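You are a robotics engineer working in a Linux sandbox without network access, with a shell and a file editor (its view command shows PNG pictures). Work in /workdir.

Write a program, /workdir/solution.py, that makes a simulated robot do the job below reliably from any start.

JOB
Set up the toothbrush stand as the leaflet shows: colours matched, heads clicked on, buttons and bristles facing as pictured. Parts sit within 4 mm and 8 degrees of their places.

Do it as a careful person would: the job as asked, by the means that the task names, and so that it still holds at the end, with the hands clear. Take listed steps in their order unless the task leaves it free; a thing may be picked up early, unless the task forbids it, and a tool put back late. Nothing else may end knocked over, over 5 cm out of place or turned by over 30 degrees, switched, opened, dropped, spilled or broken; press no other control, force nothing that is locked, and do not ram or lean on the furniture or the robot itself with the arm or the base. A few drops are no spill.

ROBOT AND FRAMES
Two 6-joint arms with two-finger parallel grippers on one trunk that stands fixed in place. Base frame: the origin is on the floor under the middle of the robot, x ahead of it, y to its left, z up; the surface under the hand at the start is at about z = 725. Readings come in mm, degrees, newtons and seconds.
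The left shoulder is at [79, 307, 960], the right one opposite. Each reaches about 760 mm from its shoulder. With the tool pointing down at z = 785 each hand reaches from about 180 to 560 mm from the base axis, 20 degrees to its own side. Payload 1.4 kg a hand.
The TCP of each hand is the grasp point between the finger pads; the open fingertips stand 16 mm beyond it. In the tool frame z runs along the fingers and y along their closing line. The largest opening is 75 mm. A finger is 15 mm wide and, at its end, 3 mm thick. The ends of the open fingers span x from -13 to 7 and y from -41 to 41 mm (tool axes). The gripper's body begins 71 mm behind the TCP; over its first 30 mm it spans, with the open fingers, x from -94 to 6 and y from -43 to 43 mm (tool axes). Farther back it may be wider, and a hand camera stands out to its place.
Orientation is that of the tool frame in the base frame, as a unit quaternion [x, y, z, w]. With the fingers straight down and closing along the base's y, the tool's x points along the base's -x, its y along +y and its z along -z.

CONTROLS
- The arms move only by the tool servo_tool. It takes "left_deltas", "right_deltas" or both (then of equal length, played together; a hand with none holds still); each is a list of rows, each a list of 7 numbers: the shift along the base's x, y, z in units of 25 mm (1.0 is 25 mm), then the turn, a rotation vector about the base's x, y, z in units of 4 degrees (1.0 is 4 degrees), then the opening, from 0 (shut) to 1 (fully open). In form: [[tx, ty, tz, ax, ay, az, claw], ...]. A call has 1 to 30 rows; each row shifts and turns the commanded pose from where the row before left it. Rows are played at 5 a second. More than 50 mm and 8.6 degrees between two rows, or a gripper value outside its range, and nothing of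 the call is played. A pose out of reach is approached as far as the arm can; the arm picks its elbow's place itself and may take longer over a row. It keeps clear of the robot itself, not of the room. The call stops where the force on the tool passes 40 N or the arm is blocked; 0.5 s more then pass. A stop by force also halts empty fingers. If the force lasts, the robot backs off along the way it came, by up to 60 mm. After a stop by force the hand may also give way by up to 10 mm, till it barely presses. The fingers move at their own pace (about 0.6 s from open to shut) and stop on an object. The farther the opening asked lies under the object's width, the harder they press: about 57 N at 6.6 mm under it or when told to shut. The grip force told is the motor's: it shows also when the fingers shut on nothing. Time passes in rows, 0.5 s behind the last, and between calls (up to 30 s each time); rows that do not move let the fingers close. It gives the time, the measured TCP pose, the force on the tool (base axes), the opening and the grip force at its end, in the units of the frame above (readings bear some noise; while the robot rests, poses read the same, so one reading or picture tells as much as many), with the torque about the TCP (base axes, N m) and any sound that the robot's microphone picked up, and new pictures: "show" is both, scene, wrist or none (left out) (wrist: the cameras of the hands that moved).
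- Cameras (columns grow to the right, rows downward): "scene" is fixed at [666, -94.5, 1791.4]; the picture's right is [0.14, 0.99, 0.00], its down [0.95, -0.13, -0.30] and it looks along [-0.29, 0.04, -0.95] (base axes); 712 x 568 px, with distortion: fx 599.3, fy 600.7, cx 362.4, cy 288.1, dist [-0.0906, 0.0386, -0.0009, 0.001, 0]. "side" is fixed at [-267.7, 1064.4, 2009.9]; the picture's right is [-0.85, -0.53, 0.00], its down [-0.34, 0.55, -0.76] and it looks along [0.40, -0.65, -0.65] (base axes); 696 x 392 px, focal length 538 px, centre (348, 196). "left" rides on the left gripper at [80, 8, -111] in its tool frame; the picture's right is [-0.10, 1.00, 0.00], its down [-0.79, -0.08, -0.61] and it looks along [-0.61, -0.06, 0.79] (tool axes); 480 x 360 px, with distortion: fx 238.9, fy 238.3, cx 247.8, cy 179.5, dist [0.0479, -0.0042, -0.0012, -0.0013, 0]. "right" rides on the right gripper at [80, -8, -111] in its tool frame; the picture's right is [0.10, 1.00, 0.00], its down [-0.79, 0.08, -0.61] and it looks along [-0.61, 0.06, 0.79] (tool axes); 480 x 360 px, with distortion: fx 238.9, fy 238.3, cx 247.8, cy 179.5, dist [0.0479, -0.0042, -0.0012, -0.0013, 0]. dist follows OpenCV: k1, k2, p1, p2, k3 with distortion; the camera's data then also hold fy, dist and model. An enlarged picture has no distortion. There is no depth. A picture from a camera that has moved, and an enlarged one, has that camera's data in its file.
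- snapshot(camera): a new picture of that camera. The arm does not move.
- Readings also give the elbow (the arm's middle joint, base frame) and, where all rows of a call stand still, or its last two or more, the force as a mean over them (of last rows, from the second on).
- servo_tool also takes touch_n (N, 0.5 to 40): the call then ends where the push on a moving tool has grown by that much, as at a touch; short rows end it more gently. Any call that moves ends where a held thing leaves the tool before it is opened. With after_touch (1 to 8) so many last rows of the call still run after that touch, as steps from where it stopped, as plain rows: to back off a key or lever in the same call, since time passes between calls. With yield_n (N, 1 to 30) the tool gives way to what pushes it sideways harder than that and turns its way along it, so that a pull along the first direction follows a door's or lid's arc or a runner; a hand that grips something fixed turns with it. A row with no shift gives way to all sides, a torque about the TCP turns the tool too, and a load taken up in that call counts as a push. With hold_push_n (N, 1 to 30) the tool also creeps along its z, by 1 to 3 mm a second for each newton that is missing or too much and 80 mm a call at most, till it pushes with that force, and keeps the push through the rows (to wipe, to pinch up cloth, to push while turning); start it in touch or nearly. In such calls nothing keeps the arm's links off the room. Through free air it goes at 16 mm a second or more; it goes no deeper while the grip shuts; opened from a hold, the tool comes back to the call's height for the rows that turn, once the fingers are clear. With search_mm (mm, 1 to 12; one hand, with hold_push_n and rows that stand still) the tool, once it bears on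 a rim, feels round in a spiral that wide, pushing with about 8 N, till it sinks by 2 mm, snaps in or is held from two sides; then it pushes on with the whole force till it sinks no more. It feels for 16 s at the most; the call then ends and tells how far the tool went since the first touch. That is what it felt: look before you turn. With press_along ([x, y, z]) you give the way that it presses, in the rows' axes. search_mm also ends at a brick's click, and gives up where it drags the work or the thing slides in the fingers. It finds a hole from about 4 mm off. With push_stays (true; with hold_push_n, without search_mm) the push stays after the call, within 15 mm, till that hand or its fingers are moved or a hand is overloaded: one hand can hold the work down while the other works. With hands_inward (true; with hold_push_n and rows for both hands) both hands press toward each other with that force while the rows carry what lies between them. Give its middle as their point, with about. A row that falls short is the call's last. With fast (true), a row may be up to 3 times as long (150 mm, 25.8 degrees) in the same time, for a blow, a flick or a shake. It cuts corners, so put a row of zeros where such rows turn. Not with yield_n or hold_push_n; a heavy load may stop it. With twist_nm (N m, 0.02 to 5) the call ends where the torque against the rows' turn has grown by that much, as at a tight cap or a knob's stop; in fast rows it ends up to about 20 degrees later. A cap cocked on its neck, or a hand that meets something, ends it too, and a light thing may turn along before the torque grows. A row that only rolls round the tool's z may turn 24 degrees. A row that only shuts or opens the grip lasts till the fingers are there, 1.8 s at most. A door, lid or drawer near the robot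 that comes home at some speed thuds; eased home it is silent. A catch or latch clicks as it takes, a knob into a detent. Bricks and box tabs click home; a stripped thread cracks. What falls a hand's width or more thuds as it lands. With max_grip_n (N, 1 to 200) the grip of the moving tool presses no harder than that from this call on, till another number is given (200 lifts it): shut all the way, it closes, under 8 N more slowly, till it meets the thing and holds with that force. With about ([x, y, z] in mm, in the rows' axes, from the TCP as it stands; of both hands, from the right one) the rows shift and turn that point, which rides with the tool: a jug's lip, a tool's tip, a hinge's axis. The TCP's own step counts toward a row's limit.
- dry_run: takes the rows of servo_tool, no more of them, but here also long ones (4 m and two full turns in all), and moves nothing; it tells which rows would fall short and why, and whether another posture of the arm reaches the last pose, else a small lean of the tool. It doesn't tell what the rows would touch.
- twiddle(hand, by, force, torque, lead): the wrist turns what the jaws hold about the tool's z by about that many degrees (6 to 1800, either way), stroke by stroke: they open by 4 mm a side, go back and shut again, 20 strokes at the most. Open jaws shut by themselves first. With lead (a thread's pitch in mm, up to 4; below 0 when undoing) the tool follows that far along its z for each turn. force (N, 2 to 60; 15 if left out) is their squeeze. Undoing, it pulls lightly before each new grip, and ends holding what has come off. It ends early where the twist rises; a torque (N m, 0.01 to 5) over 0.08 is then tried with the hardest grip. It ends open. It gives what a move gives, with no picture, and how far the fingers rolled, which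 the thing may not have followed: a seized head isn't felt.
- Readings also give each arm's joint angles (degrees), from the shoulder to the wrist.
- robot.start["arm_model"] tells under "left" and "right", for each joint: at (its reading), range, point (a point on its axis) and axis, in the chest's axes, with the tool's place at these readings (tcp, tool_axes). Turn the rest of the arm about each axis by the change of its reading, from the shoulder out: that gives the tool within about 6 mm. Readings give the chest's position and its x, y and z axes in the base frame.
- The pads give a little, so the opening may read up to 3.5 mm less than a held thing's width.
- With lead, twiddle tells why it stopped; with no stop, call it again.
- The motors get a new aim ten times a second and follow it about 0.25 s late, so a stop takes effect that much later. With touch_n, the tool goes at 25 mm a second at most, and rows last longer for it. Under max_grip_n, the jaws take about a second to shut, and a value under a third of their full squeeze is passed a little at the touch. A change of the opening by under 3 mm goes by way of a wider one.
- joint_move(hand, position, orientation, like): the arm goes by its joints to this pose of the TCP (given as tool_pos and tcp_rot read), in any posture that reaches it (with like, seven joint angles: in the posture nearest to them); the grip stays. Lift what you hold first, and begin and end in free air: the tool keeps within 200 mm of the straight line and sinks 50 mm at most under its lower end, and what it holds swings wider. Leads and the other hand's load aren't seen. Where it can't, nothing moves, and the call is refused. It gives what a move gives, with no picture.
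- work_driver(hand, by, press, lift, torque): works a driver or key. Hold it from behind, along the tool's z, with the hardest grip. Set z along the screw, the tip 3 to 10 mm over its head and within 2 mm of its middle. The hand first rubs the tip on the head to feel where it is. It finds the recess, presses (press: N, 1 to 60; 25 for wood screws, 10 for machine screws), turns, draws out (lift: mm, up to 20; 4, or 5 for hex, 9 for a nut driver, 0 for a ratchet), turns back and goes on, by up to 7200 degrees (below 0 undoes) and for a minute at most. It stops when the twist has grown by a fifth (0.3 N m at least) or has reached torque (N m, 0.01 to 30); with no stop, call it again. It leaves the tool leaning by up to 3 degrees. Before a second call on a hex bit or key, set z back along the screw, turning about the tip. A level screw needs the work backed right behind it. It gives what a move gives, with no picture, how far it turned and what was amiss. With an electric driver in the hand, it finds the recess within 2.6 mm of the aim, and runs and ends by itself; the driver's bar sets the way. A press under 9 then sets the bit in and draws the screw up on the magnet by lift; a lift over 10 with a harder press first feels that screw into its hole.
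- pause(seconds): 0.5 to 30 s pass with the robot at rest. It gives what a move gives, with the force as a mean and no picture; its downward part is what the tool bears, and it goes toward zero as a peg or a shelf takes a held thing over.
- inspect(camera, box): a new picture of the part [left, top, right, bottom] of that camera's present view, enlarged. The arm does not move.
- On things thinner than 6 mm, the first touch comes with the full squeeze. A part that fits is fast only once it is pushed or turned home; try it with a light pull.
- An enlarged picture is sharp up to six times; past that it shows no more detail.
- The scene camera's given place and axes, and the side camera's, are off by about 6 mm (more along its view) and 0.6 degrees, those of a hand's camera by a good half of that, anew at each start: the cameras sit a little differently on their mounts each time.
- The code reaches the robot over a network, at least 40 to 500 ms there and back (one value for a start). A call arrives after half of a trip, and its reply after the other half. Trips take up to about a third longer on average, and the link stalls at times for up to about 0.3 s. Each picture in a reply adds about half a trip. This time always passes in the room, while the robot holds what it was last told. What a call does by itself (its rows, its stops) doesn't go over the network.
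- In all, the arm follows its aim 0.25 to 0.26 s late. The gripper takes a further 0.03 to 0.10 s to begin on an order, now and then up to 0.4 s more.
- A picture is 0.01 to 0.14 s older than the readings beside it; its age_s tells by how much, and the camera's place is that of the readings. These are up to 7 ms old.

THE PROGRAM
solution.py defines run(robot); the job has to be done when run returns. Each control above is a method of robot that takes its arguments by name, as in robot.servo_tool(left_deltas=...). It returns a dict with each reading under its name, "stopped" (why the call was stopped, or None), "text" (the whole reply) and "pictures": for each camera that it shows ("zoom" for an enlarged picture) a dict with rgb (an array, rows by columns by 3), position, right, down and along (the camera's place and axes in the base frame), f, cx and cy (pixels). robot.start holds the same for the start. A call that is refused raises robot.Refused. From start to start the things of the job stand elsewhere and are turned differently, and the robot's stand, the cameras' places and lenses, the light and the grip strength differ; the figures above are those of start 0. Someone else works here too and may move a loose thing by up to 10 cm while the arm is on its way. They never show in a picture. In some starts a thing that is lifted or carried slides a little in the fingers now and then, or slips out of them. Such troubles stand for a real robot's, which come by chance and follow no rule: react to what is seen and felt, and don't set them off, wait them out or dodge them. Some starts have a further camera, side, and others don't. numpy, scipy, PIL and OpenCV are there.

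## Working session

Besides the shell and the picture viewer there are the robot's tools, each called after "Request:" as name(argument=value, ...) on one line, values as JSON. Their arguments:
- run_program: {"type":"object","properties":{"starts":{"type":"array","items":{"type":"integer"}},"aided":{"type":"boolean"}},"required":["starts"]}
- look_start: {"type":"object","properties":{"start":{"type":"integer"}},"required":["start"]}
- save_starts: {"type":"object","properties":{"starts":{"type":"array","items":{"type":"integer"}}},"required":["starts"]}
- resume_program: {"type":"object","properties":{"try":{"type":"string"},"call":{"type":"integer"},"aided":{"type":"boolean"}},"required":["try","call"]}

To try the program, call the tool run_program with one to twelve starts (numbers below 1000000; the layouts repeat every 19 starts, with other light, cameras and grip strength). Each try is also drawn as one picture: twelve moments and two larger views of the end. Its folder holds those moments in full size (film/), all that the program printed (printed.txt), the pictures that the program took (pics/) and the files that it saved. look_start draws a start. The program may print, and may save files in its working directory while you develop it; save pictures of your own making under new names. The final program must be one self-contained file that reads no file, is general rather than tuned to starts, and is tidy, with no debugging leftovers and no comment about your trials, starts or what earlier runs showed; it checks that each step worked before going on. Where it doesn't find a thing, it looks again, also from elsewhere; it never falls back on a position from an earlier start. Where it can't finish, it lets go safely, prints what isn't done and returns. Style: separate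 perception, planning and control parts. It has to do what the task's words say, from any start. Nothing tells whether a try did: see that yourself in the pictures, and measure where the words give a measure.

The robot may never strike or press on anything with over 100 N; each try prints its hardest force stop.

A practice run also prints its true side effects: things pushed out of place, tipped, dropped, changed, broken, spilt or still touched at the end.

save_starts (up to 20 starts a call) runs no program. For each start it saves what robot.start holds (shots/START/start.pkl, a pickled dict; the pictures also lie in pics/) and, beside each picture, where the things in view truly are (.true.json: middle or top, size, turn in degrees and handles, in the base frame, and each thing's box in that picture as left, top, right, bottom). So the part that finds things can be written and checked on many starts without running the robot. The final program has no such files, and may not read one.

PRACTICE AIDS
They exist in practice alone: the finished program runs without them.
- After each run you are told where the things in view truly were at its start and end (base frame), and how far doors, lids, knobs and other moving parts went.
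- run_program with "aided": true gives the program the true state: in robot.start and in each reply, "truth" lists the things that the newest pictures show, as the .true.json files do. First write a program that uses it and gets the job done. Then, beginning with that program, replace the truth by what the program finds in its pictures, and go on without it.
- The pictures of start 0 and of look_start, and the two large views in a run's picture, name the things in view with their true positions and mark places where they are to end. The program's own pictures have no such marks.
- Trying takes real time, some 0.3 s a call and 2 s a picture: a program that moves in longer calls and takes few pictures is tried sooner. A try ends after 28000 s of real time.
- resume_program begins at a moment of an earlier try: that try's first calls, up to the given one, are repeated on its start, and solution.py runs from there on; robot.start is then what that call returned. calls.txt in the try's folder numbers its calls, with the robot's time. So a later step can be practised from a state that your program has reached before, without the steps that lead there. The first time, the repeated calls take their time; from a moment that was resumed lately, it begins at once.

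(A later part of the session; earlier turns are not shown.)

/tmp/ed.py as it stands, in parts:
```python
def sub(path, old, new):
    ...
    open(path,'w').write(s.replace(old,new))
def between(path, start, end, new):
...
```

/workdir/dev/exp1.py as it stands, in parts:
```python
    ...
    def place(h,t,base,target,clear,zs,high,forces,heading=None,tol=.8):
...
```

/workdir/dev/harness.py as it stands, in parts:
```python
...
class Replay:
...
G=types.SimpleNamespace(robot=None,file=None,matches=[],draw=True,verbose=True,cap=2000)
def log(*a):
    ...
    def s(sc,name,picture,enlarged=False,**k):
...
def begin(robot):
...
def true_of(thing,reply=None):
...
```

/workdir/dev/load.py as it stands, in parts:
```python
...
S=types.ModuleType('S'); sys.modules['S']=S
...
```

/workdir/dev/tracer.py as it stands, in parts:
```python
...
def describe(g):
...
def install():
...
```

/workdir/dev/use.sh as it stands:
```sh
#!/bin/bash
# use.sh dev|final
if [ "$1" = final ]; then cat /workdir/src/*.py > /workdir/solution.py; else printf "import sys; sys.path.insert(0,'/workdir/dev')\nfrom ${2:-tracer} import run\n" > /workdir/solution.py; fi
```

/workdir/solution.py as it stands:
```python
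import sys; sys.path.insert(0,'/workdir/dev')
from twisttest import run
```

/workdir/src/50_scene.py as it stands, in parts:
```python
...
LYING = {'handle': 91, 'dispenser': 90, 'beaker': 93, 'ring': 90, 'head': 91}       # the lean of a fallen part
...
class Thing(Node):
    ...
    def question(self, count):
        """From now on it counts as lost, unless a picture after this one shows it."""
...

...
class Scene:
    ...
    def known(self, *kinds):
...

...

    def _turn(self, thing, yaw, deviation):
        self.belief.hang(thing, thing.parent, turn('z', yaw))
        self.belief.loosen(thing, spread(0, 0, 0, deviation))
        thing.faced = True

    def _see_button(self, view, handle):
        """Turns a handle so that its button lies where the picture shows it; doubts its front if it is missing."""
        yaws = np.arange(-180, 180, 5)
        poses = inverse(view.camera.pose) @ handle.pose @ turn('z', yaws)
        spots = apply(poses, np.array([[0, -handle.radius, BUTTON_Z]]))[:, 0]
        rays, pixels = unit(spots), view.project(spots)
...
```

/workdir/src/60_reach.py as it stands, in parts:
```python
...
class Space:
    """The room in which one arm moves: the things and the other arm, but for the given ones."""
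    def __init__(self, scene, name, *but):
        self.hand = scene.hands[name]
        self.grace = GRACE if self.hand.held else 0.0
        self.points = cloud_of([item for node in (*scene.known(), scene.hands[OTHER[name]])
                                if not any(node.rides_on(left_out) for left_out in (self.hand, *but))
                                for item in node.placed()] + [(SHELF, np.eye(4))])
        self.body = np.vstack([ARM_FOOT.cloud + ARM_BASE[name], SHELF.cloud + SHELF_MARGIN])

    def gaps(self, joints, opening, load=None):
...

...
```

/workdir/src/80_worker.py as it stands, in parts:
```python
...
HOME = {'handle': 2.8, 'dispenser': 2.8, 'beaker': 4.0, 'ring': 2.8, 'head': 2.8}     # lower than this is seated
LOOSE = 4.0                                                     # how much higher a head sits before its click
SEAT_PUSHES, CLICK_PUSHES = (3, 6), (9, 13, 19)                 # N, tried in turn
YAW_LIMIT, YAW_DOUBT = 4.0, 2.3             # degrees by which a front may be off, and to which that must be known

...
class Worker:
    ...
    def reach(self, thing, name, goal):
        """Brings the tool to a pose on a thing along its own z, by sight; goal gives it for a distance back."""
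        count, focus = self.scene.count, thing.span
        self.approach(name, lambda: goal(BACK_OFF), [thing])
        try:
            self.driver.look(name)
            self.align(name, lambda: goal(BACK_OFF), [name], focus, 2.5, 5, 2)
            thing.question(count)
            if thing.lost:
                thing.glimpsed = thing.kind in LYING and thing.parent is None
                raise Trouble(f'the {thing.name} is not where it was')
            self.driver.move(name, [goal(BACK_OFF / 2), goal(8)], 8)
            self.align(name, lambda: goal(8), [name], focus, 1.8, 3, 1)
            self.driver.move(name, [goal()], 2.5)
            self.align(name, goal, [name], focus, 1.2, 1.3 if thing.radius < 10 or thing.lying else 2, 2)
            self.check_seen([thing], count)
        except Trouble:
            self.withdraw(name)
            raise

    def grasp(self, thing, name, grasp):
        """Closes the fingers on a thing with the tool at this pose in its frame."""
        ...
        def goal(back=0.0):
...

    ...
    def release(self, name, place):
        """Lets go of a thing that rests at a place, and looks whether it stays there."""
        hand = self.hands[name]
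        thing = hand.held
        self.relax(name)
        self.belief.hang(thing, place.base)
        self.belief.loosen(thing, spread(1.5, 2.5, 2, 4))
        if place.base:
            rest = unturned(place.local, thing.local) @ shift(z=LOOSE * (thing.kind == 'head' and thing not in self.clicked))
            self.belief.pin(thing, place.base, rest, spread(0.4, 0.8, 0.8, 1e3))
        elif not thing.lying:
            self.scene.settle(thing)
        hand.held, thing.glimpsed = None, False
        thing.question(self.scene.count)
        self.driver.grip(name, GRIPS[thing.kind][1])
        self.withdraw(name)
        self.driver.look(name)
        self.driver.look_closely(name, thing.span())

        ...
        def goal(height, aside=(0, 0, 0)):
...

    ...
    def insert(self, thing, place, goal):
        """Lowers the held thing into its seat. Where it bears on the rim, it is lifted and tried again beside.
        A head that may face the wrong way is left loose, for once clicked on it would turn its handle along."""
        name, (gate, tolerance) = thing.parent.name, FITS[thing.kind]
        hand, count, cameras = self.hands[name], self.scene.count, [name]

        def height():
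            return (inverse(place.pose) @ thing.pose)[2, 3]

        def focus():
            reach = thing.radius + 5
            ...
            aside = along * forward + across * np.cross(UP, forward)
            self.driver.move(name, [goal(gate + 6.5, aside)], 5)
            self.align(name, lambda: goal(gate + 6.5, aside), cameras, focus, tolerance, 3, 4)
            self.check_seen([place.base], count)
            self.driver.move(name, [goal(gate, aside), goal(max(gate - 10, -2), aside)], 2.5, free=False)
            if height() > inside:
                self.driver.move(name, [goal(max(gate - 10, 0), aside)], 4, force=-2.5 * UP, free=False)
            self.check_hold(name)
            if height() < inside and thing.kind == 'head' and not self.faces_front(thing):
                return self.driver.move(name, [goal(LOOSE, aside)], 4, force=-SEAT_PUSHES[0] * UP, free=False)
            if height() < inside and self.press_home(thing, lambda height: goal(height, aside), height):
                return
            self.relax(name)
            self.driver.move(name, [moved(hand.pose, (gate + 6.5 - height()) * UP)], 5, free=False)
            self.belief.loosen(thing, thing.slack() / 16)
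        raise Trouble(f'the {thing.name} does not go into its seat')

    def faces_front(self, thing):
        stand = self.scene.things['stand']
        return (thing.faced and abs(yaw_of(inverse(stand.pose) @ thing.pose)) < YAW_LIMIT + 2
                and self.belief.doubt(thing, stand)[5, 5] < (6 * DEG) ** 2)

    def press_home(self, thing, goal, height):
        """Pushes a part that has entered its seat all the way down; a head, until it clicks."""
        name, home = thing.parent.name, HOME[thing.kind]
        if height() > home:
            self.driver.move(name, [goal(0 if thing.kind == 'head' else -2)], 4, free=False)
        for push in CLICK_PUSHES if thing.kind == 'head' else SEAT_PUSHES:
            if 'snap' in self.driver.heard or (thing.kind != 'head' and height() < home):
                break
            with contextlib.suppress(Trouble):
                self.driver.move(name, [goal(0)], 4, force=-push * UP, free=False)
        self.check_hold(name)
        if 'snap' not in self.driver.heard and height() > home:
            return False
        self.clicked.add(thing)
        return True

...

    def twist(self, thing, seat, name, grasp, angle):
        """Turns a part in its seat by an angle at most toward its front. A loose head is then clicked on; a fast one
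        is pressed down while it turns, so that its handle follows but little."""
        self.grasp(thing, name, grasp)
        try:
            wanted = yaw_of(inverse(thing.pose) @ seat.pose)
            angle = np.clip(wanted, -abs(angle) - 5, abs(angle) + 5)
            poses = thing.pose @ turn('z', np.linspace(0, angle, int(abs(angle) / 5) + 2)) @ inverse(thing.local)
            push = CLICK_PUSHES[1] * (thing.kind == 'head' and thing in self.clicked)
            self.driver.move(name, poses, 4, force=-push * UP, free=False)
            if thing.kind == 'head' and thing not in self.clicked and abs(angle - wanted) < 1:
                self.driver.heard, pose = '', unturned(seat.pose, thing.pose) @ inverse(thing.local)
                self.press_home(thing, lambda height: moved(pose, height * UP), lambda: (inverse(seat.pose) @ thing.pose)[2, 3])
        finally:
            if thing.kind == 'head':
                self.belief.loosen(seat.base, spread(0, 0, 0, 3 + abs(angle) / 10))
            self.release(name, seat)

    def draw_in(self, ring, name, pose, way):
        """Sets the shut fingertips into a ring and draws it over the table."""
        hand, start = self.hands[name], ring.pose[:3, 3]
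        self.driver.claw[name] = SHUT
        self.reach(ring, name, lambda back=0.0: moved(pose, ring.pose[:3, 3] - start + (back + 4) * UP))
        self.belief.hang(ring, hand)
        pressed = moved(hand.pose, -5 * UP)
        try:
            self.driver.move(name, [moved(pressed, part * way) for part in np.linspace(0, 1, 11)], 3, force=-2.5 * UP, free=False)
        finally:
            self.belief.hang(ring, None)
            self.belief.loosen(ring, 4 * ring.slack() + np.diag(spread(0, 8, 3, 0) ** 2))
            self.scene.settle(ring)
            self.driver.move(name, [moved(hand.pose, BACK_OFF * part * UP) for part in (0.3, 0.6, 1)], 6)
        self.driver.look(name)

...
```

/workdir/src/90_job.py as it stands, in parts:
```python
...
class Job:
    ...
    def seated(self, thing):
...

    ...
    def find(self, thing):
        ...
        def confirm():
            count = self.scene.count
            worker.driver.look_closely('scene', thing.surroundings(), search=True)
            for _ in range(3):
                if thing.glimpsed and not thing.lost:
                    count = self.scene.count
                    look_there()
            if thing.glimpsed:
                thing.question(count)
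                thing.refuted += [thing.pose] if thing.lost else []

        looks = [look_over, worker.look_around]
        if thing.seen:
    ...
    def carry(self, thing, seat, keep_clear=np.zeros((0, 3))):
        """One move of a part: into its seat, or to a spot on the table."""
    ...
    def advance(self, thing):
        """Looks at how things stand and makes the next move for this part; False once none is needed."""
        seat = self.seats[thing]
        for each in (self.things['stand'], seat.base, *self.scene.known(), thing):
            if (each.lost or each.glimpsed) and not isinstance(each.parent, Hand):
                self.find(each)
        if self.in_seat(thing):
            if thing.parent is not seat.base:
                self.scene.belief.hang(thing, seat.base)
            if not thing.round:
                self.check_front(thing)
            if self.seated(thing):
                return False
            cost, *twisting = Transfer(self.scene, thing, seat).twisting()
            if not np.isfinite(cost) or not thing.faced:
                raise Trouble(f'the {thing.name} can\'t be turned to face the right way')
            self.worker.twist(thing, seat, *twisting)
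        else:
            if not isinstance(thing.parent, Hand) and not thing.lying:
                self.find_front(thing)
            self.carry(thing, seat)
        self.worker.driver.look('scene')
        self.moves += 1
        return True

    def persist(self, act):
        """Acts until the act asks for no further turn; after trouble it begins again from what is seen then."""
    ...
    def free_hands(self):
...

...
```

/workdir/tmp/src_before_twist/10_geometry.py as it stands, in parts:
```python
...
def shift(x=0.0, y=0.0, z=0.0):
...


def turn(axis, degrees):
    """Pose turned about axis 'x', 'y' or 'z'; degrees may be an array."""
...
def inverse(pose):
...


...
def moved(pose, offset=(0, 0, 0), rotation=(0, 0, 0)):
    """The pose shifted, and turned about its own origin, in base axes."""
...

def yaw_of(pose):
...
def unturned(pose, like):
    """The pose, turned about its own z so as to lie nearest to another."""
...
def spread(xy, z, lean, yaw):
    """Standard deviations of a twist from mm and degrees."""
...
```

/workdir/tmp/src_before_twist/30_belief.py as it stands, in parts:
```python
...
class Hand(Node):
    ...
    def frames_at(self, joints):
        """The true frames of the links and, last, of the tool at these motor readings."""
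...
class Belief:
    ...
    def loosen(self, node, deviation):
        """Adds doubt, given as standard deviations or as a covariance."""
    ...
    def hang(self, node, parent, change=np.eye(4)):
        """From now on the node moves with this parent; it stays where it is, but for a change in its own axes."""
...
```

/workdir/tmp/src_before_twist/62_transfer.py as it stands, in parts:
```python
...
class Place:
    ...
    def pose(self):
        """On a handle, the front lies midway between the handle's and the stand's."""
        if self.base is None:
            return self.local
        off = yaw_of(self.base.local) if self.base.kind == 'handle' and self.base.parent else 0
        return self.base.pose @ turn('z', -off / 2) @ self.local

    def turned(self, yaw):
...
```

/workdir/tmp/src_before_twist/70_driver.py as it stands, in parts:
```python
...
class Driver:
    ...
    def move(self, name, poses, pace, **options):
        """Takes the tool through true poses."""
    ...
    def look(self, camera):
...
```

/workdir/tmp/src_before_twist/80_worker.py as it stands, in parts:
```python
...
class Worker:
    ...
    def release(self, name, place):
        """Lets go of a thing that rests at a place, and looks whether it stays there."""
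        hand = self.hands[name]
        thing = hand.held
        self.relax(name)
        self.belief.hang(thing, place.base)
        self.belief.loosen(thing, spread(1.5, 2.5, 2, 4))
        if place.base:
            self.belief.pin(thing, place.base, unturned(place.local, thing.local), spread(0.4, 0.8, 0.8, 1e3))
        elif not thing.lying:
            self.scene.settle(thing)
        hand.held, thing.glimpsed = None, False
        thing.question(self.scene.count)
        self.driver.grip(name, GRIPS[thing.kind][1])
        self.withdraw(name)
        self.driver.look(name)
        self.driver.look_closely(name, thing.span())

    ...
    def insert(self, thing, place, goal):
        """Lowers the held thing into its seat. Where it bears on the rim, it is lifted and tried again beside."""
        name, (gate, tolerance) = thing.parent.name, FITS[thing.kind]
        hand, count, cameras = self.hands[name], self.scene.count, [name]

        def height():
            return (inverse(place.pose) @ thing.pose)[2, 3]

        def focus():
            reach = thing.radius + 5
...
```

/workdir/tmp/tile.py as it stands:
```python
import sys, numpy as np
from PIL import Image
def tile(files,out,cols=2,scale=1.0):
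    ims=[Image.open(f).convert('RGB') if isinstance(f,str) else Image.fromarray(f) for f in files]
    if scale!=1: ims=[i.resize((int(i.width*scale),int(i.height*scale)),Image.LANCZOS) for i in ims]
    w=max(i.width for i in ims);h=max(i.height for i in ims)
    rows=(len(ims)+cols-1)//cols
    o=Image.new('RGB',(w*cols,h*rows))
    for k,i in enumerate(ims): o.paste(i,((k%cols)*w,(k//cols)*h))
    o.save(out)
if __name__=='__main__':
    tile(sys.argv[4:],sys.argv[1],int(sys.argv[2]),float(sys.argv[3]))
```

```bash
cd /workdir; cat dev/twisttest.py dev/tracer.py dev/harness.py dev/droptest.py dev/drops.json dev/brief.sh dev/show.sh dev/sheet.py dev/ed.py; ls runs
```

```text
"Development: heads put on loosely, turned, and then clicked."
from tracer import *
def run(robot):
    robot=begin(robot); install(); G.cap=1500
    try:
        j=S.Job(robot); w=j.worker
        j.persist(w.look_around); j.persist(j.arrange_stand); j.free_hands()
        for H,h,yaw in (('green handle','first head',70),('orange handle','second head',-110)):
            H,h=j.things[H],j.things[h]; seat=j.seats[h]
            j.persist(lambda:j.advance(H))
            def truth(tag):
                w.driver.look('scene'); a,b=true_of(H),true_of(h); log('RESULT',tag,'handle',a and a['yaw'],'head',b,'belief',round(yaw_of(H.pose)),round(yaw_of(h.pose)),h in w.clicked)
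            j.persist(lambda:j.carry(h,seat.turned(yaw))); truth('loose')
            j.persist(lambda:j.advance(h)); truth('done')
            j.persist(lambda:j.advance(H)); truth('checked')
    except Exception: log(traceback.format_exc()); print(traceback.format_exc())
    log('END')
"Development tracing of the worker."
from harness import *
def wrap_method(cls,name,before=None,after=None):
    f=getattr(cls,name)
    def g(self,*a,**k):
        if before: before(self,*a,**k)
        t=time.process_time()
        try: r=f(self,*a,**k)
        except S.Trouble as e:
            if not getattr(e,'told',0): log('TROUBLE in',name,':',e); e.told=1
            raise
        if after: after(self,r,time.process_time()-t,*a,**k)
        return r
    setattr(cls,name,g)
def describe(g):
    y=g[:3,1]; hd=np.arctan2(y[1],y[0])/DEG-90; z=(turn('z',-hd)@g)[:3,2]; return f"hd{wrap(hd):.0f} t{np.arctan2(z[0],-z[2])/DEG:.0f} at{g[:3,3].round()}"
def rel(sc,a,pose,base):
    P=inverse(pose)@a.pose; C=np.sqrt(np.diag(sc.belief.doubt(a,base)))
    return f"rel {P[:3,3].round(1)} rot {(to_twist(P)[3:]/DEG).round(1)} sd {C[:3].round(1)} {C[5]/DEG:.1f}"
def where(t): return f"{apply(t.pose,t.middle[None])[0].round()} lean{lean_of(t.pose):.0f} y{yaw_of(t.pose):.0f}"+(' LOST' if t.lost else '')+('' if t.faced else ' unfaced')
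def install():
    W=S.Worker; S.print=lambda *a:(log(*a),builtins.print(*a))
    wrap_method(S.Transfer,'taking',after=lambda s,r,t:log(f'PLAN {s.thing.name} {r[0]:.1f} {r[1]}',describe(s.thing.pose@r[2]) if r[1] else '',f'{t:.0f}s',where(s.thing) if s.thing.lying else ''))
    wrap_method(S.Transfer,'setting',after=lambda s,r,t:log(f'  set {r[0]:.1f}',r[1] and (r[1].base and r[1].base.name,describe(r[1].pose@inverse(s.thing.local)),round(yaw_of(r[1].local))),f'{t:.0f}s'))
    wrap_method(S.Transfer,'laying',after=lambda s,r,t:log(f'  LAY {r[0]:.1f}',r[1] and describe(r[1].pose@inverse(s.thing.local)),f'{t:.0f}s'))
    wrap_method(S.Transfer,'twisting',after=lambda s,r,t:log(f'TWIST {s.thing.name} {r[0]:.1f} {r[1]} by {r[3]:.1f}',describe(s.thing.pose@r[2]),true_of(s.thing)))
    wrap_method(S.Transfer,'drawing',after=lambda s,r,t:log(f'DRAW {r[0]:.1f} {r[1]}',r[2][:3].round(2).tolist()))
    wrap_method(S.Slides,'best',after=lambda s,r,t:log(f'SLIDES job {s.jobs[0]:.1f}',s.places[0].round(),[(s.places[b].round(),round(s.jobs[b],1),[x.name for x in g]) for a,b,g in r],f'{t:.0f}s'))
    wrap_method(S.Space,'way',after=lambda s,r,t,*a:log('   way',s.hand.name,None if r is None else len(r),f'{t:.1f}s') if r is None or t>4 else None)
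    wrap_method(W,'look_around',after=lambda s,r,t:log('AROUND lost:',[x.name for x in s.scene.things.values() if x.lost]))
    wrap_method(W,'look_over_table',after=lambda s,r,t,th:log('OVER',th.name,where(th),true_of(th)))
    wrap_method(W,'look_at',after=lambda s,r,t,th,*a:log('LOOK AT',th.name,r if r is None else (th.pose[:3,:3].T@r).round(2),where(th),f'sd {np.sqrt(s.belief.doubt(th,s.scene.things["stand"])[5,5])/DEG:.1f}',true_of(th)))
    wrap_method(W,'second_view',after=lambda s,r,t,*a:log('   second view',r,[describe(s.hands[n].pose) for n in r]))
    wrap_method(W,'grasp',after=lambda s,r,t,th,n,g:log('  gripped',th.name,'w',s.hands[n].opening,'in hand',(inverse(g)@inverse(th.local))[:3,3].round(1) if not th.round else ''))
    wrap_method(W,'take',after=lambda s,r,t,th,n,g:log('  lifted',describe(inverse(th.local)),'plan',describe(g),true_of(th)))
    def put_before(s,th,pl): G.put=(th,pl)
    def put_after(s,r,t,th,pl,*a): log('  PUT',th.name,rel(s.scene,th,pl.pose,pl.base),'LOST' if th.lost else '',true_of(th)); G.put=None
    G.put=None; wrap_method(W,'put',put_before,put_after); wrap_method(W,'twist',None,put_after)
    def moved_(d,r,t,name,poses,pace,**k):
        if pace>8 or not G.put or d.scene.hands[name].held is None: return
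        th,pl=G.put; log('    move',rel(d.scene,th,pl.pose,pl.base),'push',-k.get('force',np.zeros(3))[2],'F',d.reply[name+'_force'],d.heard)
    wrap_method(S.Driver,'move',after=moved_)
    def aligned(s,r,t,name,goal,*a):
        o,q=gap_between(s.hands[name].pose,goal()); log('    aligned',o.round(1),q.round(1),rel(s.scene,G.put[0],G.put[1].pose,G.put[1].base) if G.put else '')
    wrap_method(W,'align',after=aligned)
    wrap_method(W,'slide',before=lambda s,n,g,goal:log('SLIDE',n,describe(g),goal.round()),after=lambda s,r,t,n,g,goal:log('  slid to',S.table_pose(s.scene.things['stand'].pose).round(),true_of(s.scene.things['stand'])))
    wrap_method(W,'draw_in',after=lambda s,r,t,th,*a:log('  drawn to',where(th),true_of(th)))
    wrap_method(S.Job,'inspect',after=lambda s,r,t:log('INSPECT',[x.name for x in s.open_parts()]))
    wrap_method(S.Job,'find',after=lambda s,r,t,th:log('FOUND',th.name,where(th),true_of(th)))
    for n in ('approach','insert','way','recover'): wrap_method(W,n)
def run(robot):
    robot=begin(robot); install(); t=time.process_time()
    try: S.run(robot)
    except Exception: log(traceback.format_exc()); print(traceback.format_exc())
    log('END cpu',round(time.process_time()-t))
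if __name__=='__main__':
    os.makedirs('/workdir/tmp/replay',exist_ok=True); os.chdir('/workdir/tmp/replay')
    try: run(Replay('/workdir/runs/'+sys.argv[1]))
    except Replay.End as e: print(e)
"Development wrapper: records calls, draws overlays, logs."
import sys; sys.path.insert(0,'/workdir/dev')
from load import *
import time,traceback,builtins
class Rec:
    def __init__(s,robot):
        s.r=robot; s.start=robot.start; s.Refused=robot.Refused; s.f=open('calls.pkl','wb'); s.n=0; s.clock=0; s.last=robot.start
        s._keep('start',{},robot.start)
    def _keep(s,name,k,r):
        q=dict(r); q['pictures']={c:dict(p,rgb=cv2.imencode('.png',p['rgb'])[1]) for c,p in (r.get('pictures') or {}).items()}
        pickle.dump((name,k,q),s.f); s.f.flush()
    def __getattr__(s,name):
        def call(**k):
            if s.clock>G.cap: raise RuntimeError('dev time cap')
            r=getattr(s.r,name)(**k); s.n+=1; s._keep(name,k,r); s.last=r; s.clock=r.get('clock',s.clock)
            if name=='servo_tool':
                extra=[l for l in r['text'].split('\n') if l.split(':')[0] not in s.start and 'allow' not in l and 'mean force' not in l and not l.startswith(('truth','stops so far'))]
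                if extra or r['stopped']: log('   !!',r['stopped'] or '',extra)
            return r
        return call
class Replay:
    class Refused(Exception): pass
    class End(BaseException): pass
    def __init__(s,folder):
        s.f=open(folder+'/calls.pkl','rb'); s.n=s.clock=0; s.start=s.last=s._next('start')
    def _next(s,name):
        try: n,k,r=pickle.load(s.f)
        except EOFError: raise s.End('end')
        if n!=name: raise s.End(f'deviates at {s.n}: {name} for {n}')
        for p in r['pictures'].values(): p['rgb']=cv2.imdecode(p['rgb'],1)
        return r
    def __getattr__(s,name):
        def call(**k): s.n+=1; s.last=s._next(name); s.clock=s.last.get('clock',s.clock); return s.last
        return call
G=types.SimpleNamespace(robot=None,file=None,matches=[],draw=True,verbose=True,cap=2000)
def log(*a):
    r=G.robot; print(f"[{r.n} {r.clock:.0f}s]",*a,file=G.file,flush=True)
def patch():
    M=S.Match; follow=S.Scene._follow; see=S.Scene.see
    class Spy(M):
        def __init__(m,view,solids,pose,doubt,others):
            M.__init__(m,view,solids,pose,doubt,others); m.pose=pose@from_twist(m.twist); G.matches.append(m)
    S.Match=Spy
    def f(sc,view,thing):
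        G.matches=[]; follow(sc,view,thing)
        ms=[m for m in G.matches if m.count]
        if ms:
            m=max(ms,key=lambda m:m.support); G.items.append((m,m.pose))
            G.notes.append(f"{(thing.label or '')[:2]}{thing.kind[:4]}:{m.count}/{m.support:.2f}/{m.surprise:.0f}"+('w' if m is not ms[0] else '')+('' if thing.seen==sc.count else ' MISS' if thing.missed==sc.count else ' -'))
    S.Scene._follow=f
    def s(sc,name,picture,enlarged=False,**k):
        G.items=[];G.notes=[]; v=see(sc,name,picture,enlarged,**k)
        if v is not None:
            pickle.dump(dict(n=G.robot.n,name=name,zoom=enlarged,wood=sc.wood[name],cam=v.camera.pose,camdoubt=sc.belief.doubt(v.camera,None),edges=sc.edges,
                things={t.name:(t.kind,t.label,t.pose,t.faced,t.parent.name if t.parent else None) for t in sc.known()},lost=[t.name for t in sc.things.values() if t.lost],
                hands={h.name:(h.errors,h.reading,h.opening) for h in sc.hands.values()}),G.views); G.views.flush()
            if G.verbose: log('      see',name,'z' if enlarged else '',' '.join(G.notes))
            if G.draw: Image.fromarray(overlay(v,G.items,1.5 if not enlarged else 1)).save(f'ov/{G.robot.n:04d}_{name}.jpg',quality=88)
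        return v
    S.Scene.see=s
def begin(robot):
    if not isinstance(robot,Replay): open('source.py','w').write(source())
    G.robot=robot if isinstance(robot,Replay) else Rec(robot); G.file=open('log.txt','w'); G.views=open('views.pkl','wb'); os.makedirs('ov',exist_ok=True); patch(); return G.robot
def true_of(thing,reply=None):
    key={'stand':'toothbrush stand','holder':'handle holder','rack':'brush head rack','dispenser':'toothpaste dispenser','beaker':'rinsing beaker','handle':'toothbrush handle','ring':'marker ring','head':'brush head'}[thing.kind]
    T=(reply or G.robot.last).get('truth') or []
    T=T['things'] if isinstance(T,dict) else T
    c=[t for t in T if t['name']==key]
    if not c: return None
    t=min(c,key=lambda t:norm(np.array(t['centre'])-apply(thing.pose,thing.middle[None])[0]))
    return {k:t[k] for k in ('centre','yaw','tilt','foot_top_z')}
"Development: lets parts fall on purpose, and keeps the job's state for resuming."
from tracer import *
import tracer,json,copy
def keep_states():
    rec=S.Worker.recover
    def recover(w):
        j=G.job
        for t in j.things.values(): t.kept,t.clues=t.clues,[]
        kept={t:t.__dict__.pop('kept') for t in j.things.values()}
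        pass; r=w.driver.robot; w.driver.robot=None; reply=w.driver.reply; w.driver.reply=None
        try: pickle.dump(j,open(f'state_{G.robot.n+G.base}.pkl','wb'))
        finally: w.driver.robot=r; w.driver.reply=reply
        for t in kept: t.clues=kept[t]
        log('STATE',G.robot.n+G.base); rec(w)
    S.Worker.recover=recover
    init=S.Job.__init__
    def i(j,robot): G.job=j; init(j,robot)
    S.Job.__init__=i; G.base=0
def inject(robot):
    cfg=json.load(open('/workdir/dev/drops.json'))
    rnd=np.random.default_rng(int(abs(robot.start['left_tool_pos'][0]*1000+robot.start['right_tool_pos'][1]*10))+cfg['seed'])
    G.drops={}
    for group in cfg['groups']:
        G.drops[group[rnd.integers(len(group))]]=rnd.uniform(0.3,0.9)
    log('DROPS',G.drops); G.open=False
    play=S.Driver.play; rows=S.Driver._rows
    def _rows(d,name,*a):
        r=rows(d,name,*a)
        if G.open and d.scene.hands[name].held.kind=='head':
            a=rnd.uniform(0,7); w=[float(1.7*np.cos(a)),float(1.7*np.sin(a)),0.]; c=r[-1][6]
            r=r[:-1]+[[0,0,.4]+w+[c]]*4+[[0.]*6+[c]]+[[0.]*6+[.4]]*3+[[0,0,.4]+[-x for x in w]+[.4]]*4; d.aim[name]=moved(d.aim[name],(0,0,80))
        elif G.open: r=r[:-4]+[x[:6]+[min((d.scene.hands[name].opening+12)/75,1)] for x in r[-4:]]
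        return r
    def p(d,paths,*a,**k):
        for name,way in paths.items():
            h=d.scene.hands[name].held
            if h and h.name in G.drops and G.put and len(way)>4:
                n=max(2,int(G.drops.pop(h.name)*len(way))); G.open=True
                try: play(d,{name:way[:n]},*a,**k)
                finally: G.open=False
                log('DROPPED',h.name,'at',h.pose[:3,3].round()); raise S.Trouble('injected drop of '+h.name)
        return play(d,paths,*a,**k)
    S.Driver.play=p; S.Driver._rows=_rows
def run(robot):
    robot=begin(robot); install(); keep_states(); inject(robot); G.cap=2300; t=time.process_time()
    try: S.run(robot)
    except Exception: log(traceback.format_exc()); print(traceback.format_exc())
    log('END cpu',round(time.process_time()-t))
if __name__=='__main__':
    d='/workdir/tmp/replay_'+sys.argv[1]; os.makedirs(d,exist_ok=True); os.chdir(d); G.draw=False
    try: run(Replay('/workdir/runs/'+sys.argv[1]))
    except Replay.End as e: print(e)
    os.system(f'cp views.pkl /workdir/runs/{sys.argv[1]}/')
{"seed":1,"groups":[["green handle","orange handle","purple handle"],["first head"],["second head","third head"],["dispenser","beaker"]]}
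#!/bin/bash
/workdir/dev/show.sh $1 ${2:-0} ${3:-9999} | grep -E "TROUBLE|DROP|FOUND|OVER|LOOK AT|PLAN|  set |LAY|TWIST|SLID|slid|PUT|!!|END|INSP|Trace|RESULT|DRAW|drawn" | grep -v "'heard: snap'" | cut -c1-${4:-210}
#!/bin/bash
# show.sh run from to : compact log between call numbers
awk -v a=$2 -v b=$3 '{n=substr($1,2)+0} n>=a && n<=b' /workdir/runs/$1/log.txt | grep -v "stops so far" | sed -e "s/{'centre': /{/; s/'foot_top_z': //; s/'yaw': /y/; s/'tilt': /t/; s/  */ /g; s/np.float64//g"
import sys,glob
from PIL import Image
fs=[]
for a in sys.argv[1:]:
    if a.startswith('0') and '_start' in a: run=a
    else: fs.append(glob.glob(f'/workdir/runs/{run}/ov/{int(a):04d}_*.jpg')[0])
ims=[Image.open(f) for f in fs]; ims=[i.resize((480,int(i.height*480/i.width))) for i in ims]
n=min(3,len(ims)); H=max(i.height for i in ims); o=Image.new('RGB',(480*n,H*((len(ims)+n-1)//n)))
for k,i in enumerate(ims): o.paste(i,(480*(k%n),H*(k//n)))
o.save('/workdir/tmp/v.png')
def sub(path, old, new):
    s=open(path).read(); assert s.count(old)==1,(path,old,s.count(old))
    open(path,'w').write(s.replace(old,new))
def between(path, start, end, new):
    s=open(path).read(); a=s.index(start); b=s.index(end,a) if end else len(s)
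    open(path,'w').write(s[:a]+new+s[b:])
002_start10
003_start16
004_start0
005_start0
006_start14
006_start15
006_start7
008_start0
008_start1
008_start13
008_start14
008_start2
008_start3
008_start4
008_start5
008_start6
008_start7
008_start8
008_start9
009_start0
010_start0
011_start0
012_start0
012_start10
012_start17
012_start19
013_start21
013_start30
013_start36
013_start38
014_start0
015_start21
015_start30
015_start33
015_start38
016_start100
016_start101
016_start102
016_start103
017_start101
017_start104
017_start105
017_start106
018_start107
018_start108
018_start109
018_start110
019_start102
019_start107
019_start110
020_start107
020_start108
020_start109
```

```bash
cd /workdir; dev/brief.sh 020_start107 0 9999 190 | head -70; grep -n "not where" runs/020_start107/log.txt | head -3
```

```text
[16 47s] LOOK AT green handle [ 0.38 -0.81 0.44] [294. 122. 805.] lean0 y-83 sd 1.2 {[297.0, 132.0, 805.0], y-84.0, t0, [731.0, 879.0]}
[18 87s] TROUBLE in way : no free way for the left arm
[20 132s] TROUBLE in way : no free way for the left arm
[22 176s] TROUBLE in way : no free way for the left arm
[26 206s] LOOK AT orange handle [-0.77 -0.53 0.36] [281. 252. 805.] lean0 y-81 sd 1.4 {[283.0, 261.0, 805.0], y-84.0, t0, [731.0, 879.0]}
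[26 206s] SLIDES job 15.8 [491. -64. -95.] [] 4s
[26 206s] PLAN green handle 0.0 left hd-13 t20 at[295. 123. 840.] 2s 
[56 287s] PUT green handle rel [ 0.1 0.2 -0.6] rot [-0.2 0.2 0. ] sd [0.2 0.3 0.5] 0.9 {[503.0, 62.0, 811.0], y-95.0, t0, [737.0, 885.0]}
[57 287s] PLAN first head 3.3 left hd-26 t20 at[ 309. -198. 758.] 1s 
[101 360s] PUT first head rel [0.2 0.3 5.6] rot [-0.1 -0.2 -1.7] sd [0.2 0.3 0.5] 2.2 {[499.0, 61.0, 910.0], y-67.0, t1, [874.0, 945.0]}
[102 360s] RESULT loose handle -95.0 head {[499.0, 61.0, 910.0], y-67.0, t1, [874.0, 945.0]} belief -95 -67 False
[102 360s] TWIST first head 0.3 left by -28.3 hd3 t20 at[501. 53. 897.] {[499.0, 61.0, 910.0], y-67.0, t1, [874.0, 945.0]}
[121 399s] PUT first head rel [-0. -0.2 -0.2] rot [-0.1 -0.1 -0.8] sd [0.2 0.3 0.5] 6.1 {[499.0, 63.0, 903.0], y-95.0, t1, [867.0, 938.0]}
[123 399s] RESULT done handle -106.0 head {[499.0, 63.0, 903.0], y-95.0, t1, [867.0, 938.0]} belief -95 -96 True
[126 415s] LOOK AT green handle [ 0.25 -0.89 0.39] [501. 53. 811.] lean0 y-106 sd 0.8 {[502.0, 62.0, 811.0], y-106.0, t0, [737.0, 885.0]}
[126 415s] TWIST green handle 1.6 right by 11.2 hd44 t60 at[501. 53. 842.] {[502.0, 62.0, 811.0], y-106.0, t0, [737.0, 885.0]}
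[145 456s] PUT green handle rel [-0.1 0. 1. ] rot [ 0.7 0.1 -0.8] sd [0.3 0.2 0.3] 4.2 {[502.0, 61.0, 811.0], y-96.0, t0, [737.0, 885.0]}
[149 474s] LOOK AT green handle [ 0.11 -0.95 0.29] [501. 53. 812.] lean0 y-96 sd 0.8 {[502.0, 61.0, 811.0], y-96.0, t0, [737.0, 885.0]}
[150 474s] RESULT checked handle -96.0 head {[499.0, 61.0, 903.0], y-85.0, t0, [867.0, 938.0]} belief -96 -86 True
[150 474s] PLAN orange handle 0.6 right hd88 t40 at[280. 252. 838.] 2s 
[194 551s] PUT orange handle rel [0. 0.5 0.6] rot [ 0.4 -1.3 -0.4] sd [0.4 0.2 0.4] 4.9 {[498.0, 8.0, 811.0], y-97.0, t0, [737.0, 885.0]}
[198 565s] LOOK AT orange handle [ 0.11 -0.91 0.39] [497. -1. 812.] lean0 y-97 sd 0.8 {[498.0, 8.0, 811.0], y-97.0, t0, [737.0, 885.0]}
[198 565s] PLAN second head 3.2 right hd24 t-20 at[ 308. -247. 757.] 1s 
[239 637s] PUT second head rel [0.1 0.2 4.2] rot [-0.7 0.9 1. ] sd [0.2 0.2 0.7] 2.0 {[499.0, 10.0, 909.0], y156.0, t0, [873.0, 944.0]}
[240 637s] RESULT loose handle -97.0 head {[499.0, 10.0, 909.0], y156.0, t0, [873.0, 944.0]} belief -97 155 False
[240 637s] TWIST second head 2.9 right by 109.0 hd-15 t61 at[488. 1. 893.] {[499.0, 10.0, 909.0], y156.0, t0, [873.0, 944.0]}
[249 667s] TROUBLE in grasp : the second head is not where it was
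[250 667s] TWIST second head 2.9 right by 109.1 hd-15 t61 at[488. 1. 893.] {[499.0, 10.0, 909.0], y156.0, t0, [873.0, 944.0]}
[255 678s] TROUBLE in grasp : the second head is not where it was
[256 678s] TWIST second head 2.9 right by 109.1 hd-15 t61 at[488. 1. 893.] {[499.0, 10.0, 909.0], y156.0, t0, [873.0, 944.0]}
[261 687s] TROUBLE in grasp : the second head is not where it was
[262 687s] TWIST second head 2.9 right by 109.0 hd-15 t61 at[488. 0. 893.] {[499.0, 10.0, 909.0], y156.0, t0, [873.0, 944.0]}
[267 696s] TROUBLE in grasp : the second head is not where it was
[268 696s] RESULT done handle -97.0 head {[499.0, 10.0, 909.0], y156.0, t0, [873.0, 944.0]} belief -97 155 False
[270 696s] RESULT checked handle -97.0 head {[499.0, 10.0, 909.0], y156.0, t0, [873.0, 944.0]} belief -97 155 False
[270 696s] END
230:[249 667s] TROUBLE in grasp : the second head is not where it was
231:[249 667s] Trouble: the second head is not where it was.
238:[255 678s] TROUBLE in grasp : the second head is not where it was
```

```bash
cd /workdir; dev/show.sh 020_start107 240 256 | cut -c1-220; ls runs/020_start107/ov | sed -n '/024[0-9]/p'; python3 dev/sheet.py 020_start107 245 246 247 248 2>&1 | tail -1
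```

```text
[240 637s] see scene stan:210/0.96/1 rack:117/1.00/1 beak:90/0.98/0 disp:83/0.98/1 orhand:68/0.94/11 grhand:38/0.89/0 thhead:50/0.84/2 fihead:35/0.86/1 hold:25/1.00/0 orring:25/1.00/0 sehead:22/0.95/1 grring:18/1.00/0w -
[240 637s] RESULT loose handle -97.0 head {[499.0, 10.0, 909.0], y156.0, t0, [873.0, 944.0]} belief -97 155 False
[240 637s] TWIST second head 2.9 right by 109.0 hd-15 t61 at[488. 1. 893.] {[499.0, 10.0, 909.0], y156.0, t0, [873.0, 944.0]}
[245 661s] see right 
[247 663s] see right orhand:69/0.97/5 grhand:69/1.00/5 sehead:5/0.00/0 - fihead:4/0.25/0 -
[248 663s] see right z sehead:11/0.82/8w - fihead:16/1.00/0w -
[248 663s] aligned [ 1.1 0.2 -3.2] [0.2 0.2 0.1] 
[249 667s] TROUBLE in grasp : the second head is not where it was
[249 667s] Trouble: the second head is not where it was.
[250 667s] see scene stan:210/0.96/3 rack:117/1.00/0 beak:90/0.99/0 disp:79/0.95/0 orhand:68/0.99/5 puhand:44/0.98/0 grhand:38/0.87/0 hold:78/0.99/3 thhead:50/0.82/0 fihead:49/0.82/0 sehead:43/0.91/1 orring:25/1.00/0 grr
[250 667s] TWIST second head 2.9 right by 109.1 hd-15 t61 at[488. 1. 893.] {[499.0, 10.0, 909.0], y156.0, t0, [873.0, 944.0]}
[251 667s] see right orhand:66/1.00/1 grhand:66/1.00/2
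[253 673s] see right orhand:75/0.95/4 grhand:74/1.00/2 sehead:3/0.00/0 - fihead:5/0.00/0 -
[254 673s] see right z sehead:12/0.83/8w - fihead:17/1.00/0w -
[254 673s] aligned [ 1.1 -0.8 -1.7] [0. 0.3 0.1] 
[255 678s] TROUBLE in grasp : the second head is not where it was
[255 678s] Trouble: the second head is not where it was.
[256 678s] see scene stan:209/0.96/3 rack:117/1.00/0 beak:90/1.00/0 disp:77/0.94/0 orhand:68/0.99/3 puhand:41/0.98/0 grhand:38/0.87/0 hold:78/0.97/1 thhead:51/0.82/0 fihead:50/0.84/0 sehead:42/0.93/0 orring:25/1.00/0 grr
[256 678s] TWIST second head 2.9 right by 109.1 hd-15 t61 at[488. 1. 893.] {[499.0, 10.0, 909.0], y156.0, t0, [873.0, 944.0]}
0240_scene.jpg
0245_right.jpg
0247_right.jpg
0248_right.jpg
IndexError: list index out of range
```

```bash
cd /workdir; python3 dev/sheet.py 020_start107 245 247 248
```

```text
(no output)
```

View /workdir/tmp/v.png

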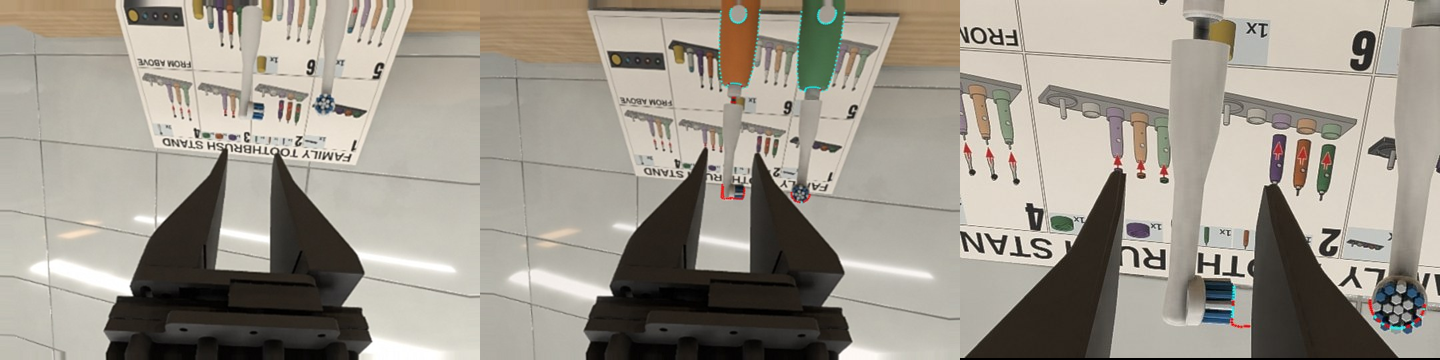

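```bash
cd /workdir; cat dev/load.py | head -40; cat > tmp/e6.py <<'EOF'
import sys; sys.path.insert(0,'/workdir/dev')
from tracer import *
os.makedirs('/workdir/tmp/replay',exist_ok=True); os.chdir('/workdir/tmp/replay'); G.draw=False
robot=begin(Replay('/workdir/runs/020_start107')); install()
way=S.Space.way
def w(s,goal,opening):
    r=way(s,goal,opening)
    if r is None:
        start=s.hand.joints
        print('start',start.round(),describe(s.hand.pose),'goal',goal.round(),describe(s.hand.frames_at(goal)[-1]),s.gaps(np.array([start,goal]),opening))
        pickle.dump((s,goal,opening),open('/workdir/tmp/noway.pkl','wb'))
        raise SystemExit
    return r
S.Space.way=w
j=S.Job(robot); j.persist(j.worker.look_around); j.persist(j.arrange_stand)
EOF
time python3 tmp/e6.py
```

```text
import os; os.environ['OMP_NUM_THREADS']=os.environ['OPENBLAS_NUM_THREADS']='1'
import glob,sys,types,os
sys.path.insert(0,'/workdir/tmp')
def source(): return ''.join(open(f).read() for f in sorted(glob.glob('/workdir/src/*.py')))
S=types.ModuleType('S'); sys.modules['S']=S
for f in sorted(glob.glob('/workdir/src/*.py')): exec(compile(open(f).read(),f,'exec'),S.__dict__)
globals().update({k:v for k,v in S.__dict__.items() if not k.startswith('__')})
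import pickle,json
from PIL import Image
from tile import tile
np.set_printoptions(precision=2,suppress=True,linewidth=200)
def overlay(view,items,k=2):
    "items: (match,pose)"
    im=cv2.resize(view.rgb.astype('u1'),None,fx=k,fy=k,interpolation=cv2.INTER_CUBIC)
    for m,pose in items:
        if not m.count: continue
        px=view.project(apply(pose,m.outline.points))
        for p,f in zip(px,m.found):
            cv2.circle(im,tuple(int(v) for v in ((p+.5)*k-.5)*16),12,(0,255,255) if f else (255,0,0),-1,cv2.LINE_AA,4)
    return im
SHOW=dict(wood=(200,160,110),green=(0,200,0),orange=(255,100,0),purple=(160,0,220),yellow=(255,255,0),teal=(0,160,160),blue=(0,0,255),white=(255,255,255),sky=(130,200,255),slate=(80,80,120),black=(20,20,20))
def classes(v): return (sum(v.share[c][...,None]*np.float32(k) for c,k in SHOW.items())+(1-sum(v.share[c] for c in SHOW))[...,None]*np.float32((255,0,130))).astype('u1')
start [50. -9. 12. 68. -1.  4.] hd48 t22 at[ 220.  497. 1033.] goal [ -9. -57.  73.  37.   6.  -7.] hd3 t41 at[216. 280. 883.] [25. 25.]
real	0m49.058s
user	0m47.568s
sys	0m0.922s
```

```bash
cd /workdir; cp -r src tmp/src_before_retwist; cat > tmp/edit.py <<'EOF'
import sys; sys.path.insert(0,'/workdir/dev')
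from ed import *
R='/workdir/src/60_reach.py'; W='/workdir/src/80_worker.py'; J='/workdir/src/90_job.py'; C='/workdir/src/50_scene.py'; T='/workdir/src/62_transfer.py'
sub(R,"self.body = np.vstack([ARM_FOOT.cloud + ARM_BASE[name], SHELF.cloud + SHELF_MARGIN])",
"self.body = np.vstack([ARM_FOOT.cloud * (part, part, 1) + ARM_BASE[name] for part in (0.25, 0.6, 1)]\n                              + [SHELF.cloud + SHELF_MARGIN])")
sub(W,"LOOSE = 4.0                                                     # how much higher a head sits before its click\n","")
sub(W,"YAW_LIMIT, YAW_DOUBT","FOLLOW = 0.1                                # the share by which a handle follows when its head is pressed and turned\nYAW_LIMIT, YAW_DOUBT")
sub(W,"""            rest = unturned(place.local, thing.local) @ shift(z=LOOSE * (thing.kind == 'head' and thing not in self.clicked))
            self.belief.pin(thing, place.base, rest, spread(0.4, 0.8, 0.8, 1e3))
""","""            self.belief.pin(thing, place.base, unturned(place.local, thing.local), spread(0.4, 0.8, 0.8, 1e3))
""")
sub(W,'''tried again beside.
        A head that may face the wrong way is left loose, for once clicked on it would turn its handle along."""''','''tried again beside."""''')
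sub(W,"""            if height() < inside and thing.kind == 'head' and not self.faces_front(thing):
                return self.driver.move(name, [goal(LOOSE, aside)], 4, force=-SEAT_PUSHES[0] * UP, free=False)
""","")
between(W,"    def faces_front(self, thing):","    def press_home","")
between(W,"    def twist(self, thing, seat","    def draw_in",'''    def twist(self, thing, seat, name, grasp, angle):
        """Turns a part in its seat by an angle at most toward its front. A head is pressed down meanwhile, so that
        its handle follows but little."""
        head, follow = thing.kind == 'head', FOLLOW * (thing.kind == 'head')
        self.grasp(thing, name, grasp)
        try:
            if head and thing not in self.clicked:
                self.driver.heard, home = '', unturned(seat.pose, thing.pose) @ inverse(thing.local)
                self.press_home(thing, lambda height: moved(home, height * UP),
                                lambda: (inverse(seat.pose) @ thing.pose)[2, 3])
            angle = np.clip(yaw_of(inverse(thing.pose) @ seat.pose) / (1 - follow), -abs(angle) - 5, abs(angle) + 5)
            poses = thing.pose @ turn('z', np.linspace(0, angle, int(abs(angle) / 5) + 2)) @ inverse(thing.local)
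            if head:
                self.belief.hang(seat.base, seat.base.parent, turn('z', follow * angle))
                self.belief.loosen(seat.base, spread(0, 0, 0, 3 + follow * abs(angle)))
            self.driver.move(name, poses, 4, force=-CLICK_PUSHES[1] * head * UP, free=False)
        finally:
            self.release(name, seat)

''')
sub(W,"""            thing.question(count)
            if thing.lost:
                thing.glimpsed = thing.kind in LYING and thing.parent is None
""","""            witness.question(count)
            if witness.lost:
                thing.glimpsed = thing.kind in LYING and thing.parent is None
""")
sub(W,'''by sight; goal gives it for a distance back."""
        count, focus = self.scene.count, thing.span
''','''by sight; goal gives it for a distance back.
        A clicked head is found by its handle, for it may not stand out against the leaflet."""
        count, focus = self.scene.count, thing.span
        witness = thing.parent if thing in self.clicked and thing.parent else thing
''')
sub(W,"""        self.clicked.add(thing)
        return True""","""        if thing.kind == 'head':
            self.clicked.add(thing)
        return True""")
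sub(C,'''    def _turn(self, thing, yaw, deviation):
        self.belief.hang(thing, thing.parent, turn('z', yaw))
        self.belief.loosen(thing, spread(0, 0, 0, deviation))
        thing.faced = True
''','''    def _turn(self, thing, yaw, deviation):
        """Takes in that a front is elsewhere than was thought. What rides on the thing may have turned too, or not."""
        self.belief.hang(thing, thing.parent, turn('z', yaw))
        self.belief.loosen(thing, spread(0, 0, 0, deviation))
        thing.faced = True
        for rider in self.known('head'):
            if rider.parent is thing:
                self.belief.hang(rider, thing, turn('z', -yaw))
                self.belief.loosen(rider, spread(0, 0, 0, abs(yaw)))
''')
sub(T,'''        """On a handle, the front lies midway between the handle's and the stand's."""''','''        """On a handle, the front is the handle's, but for a little toward the stand's."""''')
sub(T,"turn('z', -off / 2)","turn('z', -np.clip(off / 2, -2, 2))")
sub(J,"""            if self.seated(thing):
                return False
""","""            if self.seated(thing):
                return thing.kind == 'head' and seat.base not in self.given_up and self.advance(seat.base)
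""")
EOF
python3 tmp/edit.py; grep -n "LOOSE\|faces_front\|clicked" src/*.py dev/*.py
```

```text
src/80_worker.py:28:        self.clicked = set()
src/80_worker.py:190:        A clicked head is found by its handle, for it may not stand out against the leaflet."""
src/80_worker.py:192:        witness = thing.parent if thing in self.clicked and thing.parent else thing
src/80_worker.py:232:        self.clicked.discard(thing)
src/80_worker.py:349:            self.clicked.add(thing)
src/80_worker.py:360:            if head and thing not in self.clicked:
src/90_job.py:24:        if not self.in_seat(thing) or (thing.kind == 'head' and thing not in self.worker.clicked):
dev/twisttest.py:1:"Development: heads put on loosely, turned, and then clicked."
dev/twisttest.py:12:                w.driver.look('scene'); a,b=true_of(H),true_of(h); log('RESULT',tag,'handle',a and a['yaw'],'head',b,'belief',round(yaw_of(H.pose)),round(yaw_of(h.pose)),h in w.clicked)
```

```bash
cd /workdir; cat > dev/twisttest.py <<'EOF'
"Development: heads put on at a wrong yaw, and then turned."
from tracer import *
def run(robot):
    robot=begin(robot); install(); G.cap=1700
    try:
        j=S.Job(robot); w=j.worker
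        j.persist(w.look_around); j.persist(j.arrange_stand); j.free_hands()
        for H in ('green handle','orange handle','purple handle'): j.persist(lambda:j.advance(j.things[H]))
        for H,h,yaw in (('green handle','first head',-80),('orange handle','second head',150)):
            H,h=j.things[H],j.things[h]; seat=j.seats[h]
            def truth(tag):
                w.driver.look('scene'); a,b=true_of(H),true_of(h); log('RESULT',tag,'handle',a and a['yaw'],'head',b,'belief',round(yaw_of(H.pose)),round(yaw_of(h.pose)),h in w.clicked,'stand',true_of(j.things['stand']))
            h.faced=h.faced and yaw<0
            j.persist(lambda:j.carry(h,seat.turned(yaw))); truth('set')
            j.persist(lambda:j.advance(h)); truth('done')
    except Exception: log(traceback.format_exc()); print(traceback.format_exc())
    log('END')
EOF
dev/use.sh dev twisttest; python3 -c "
import sys; sys.path.insert(0,'dev'); import twisttest"
```

```text
(no output)
```

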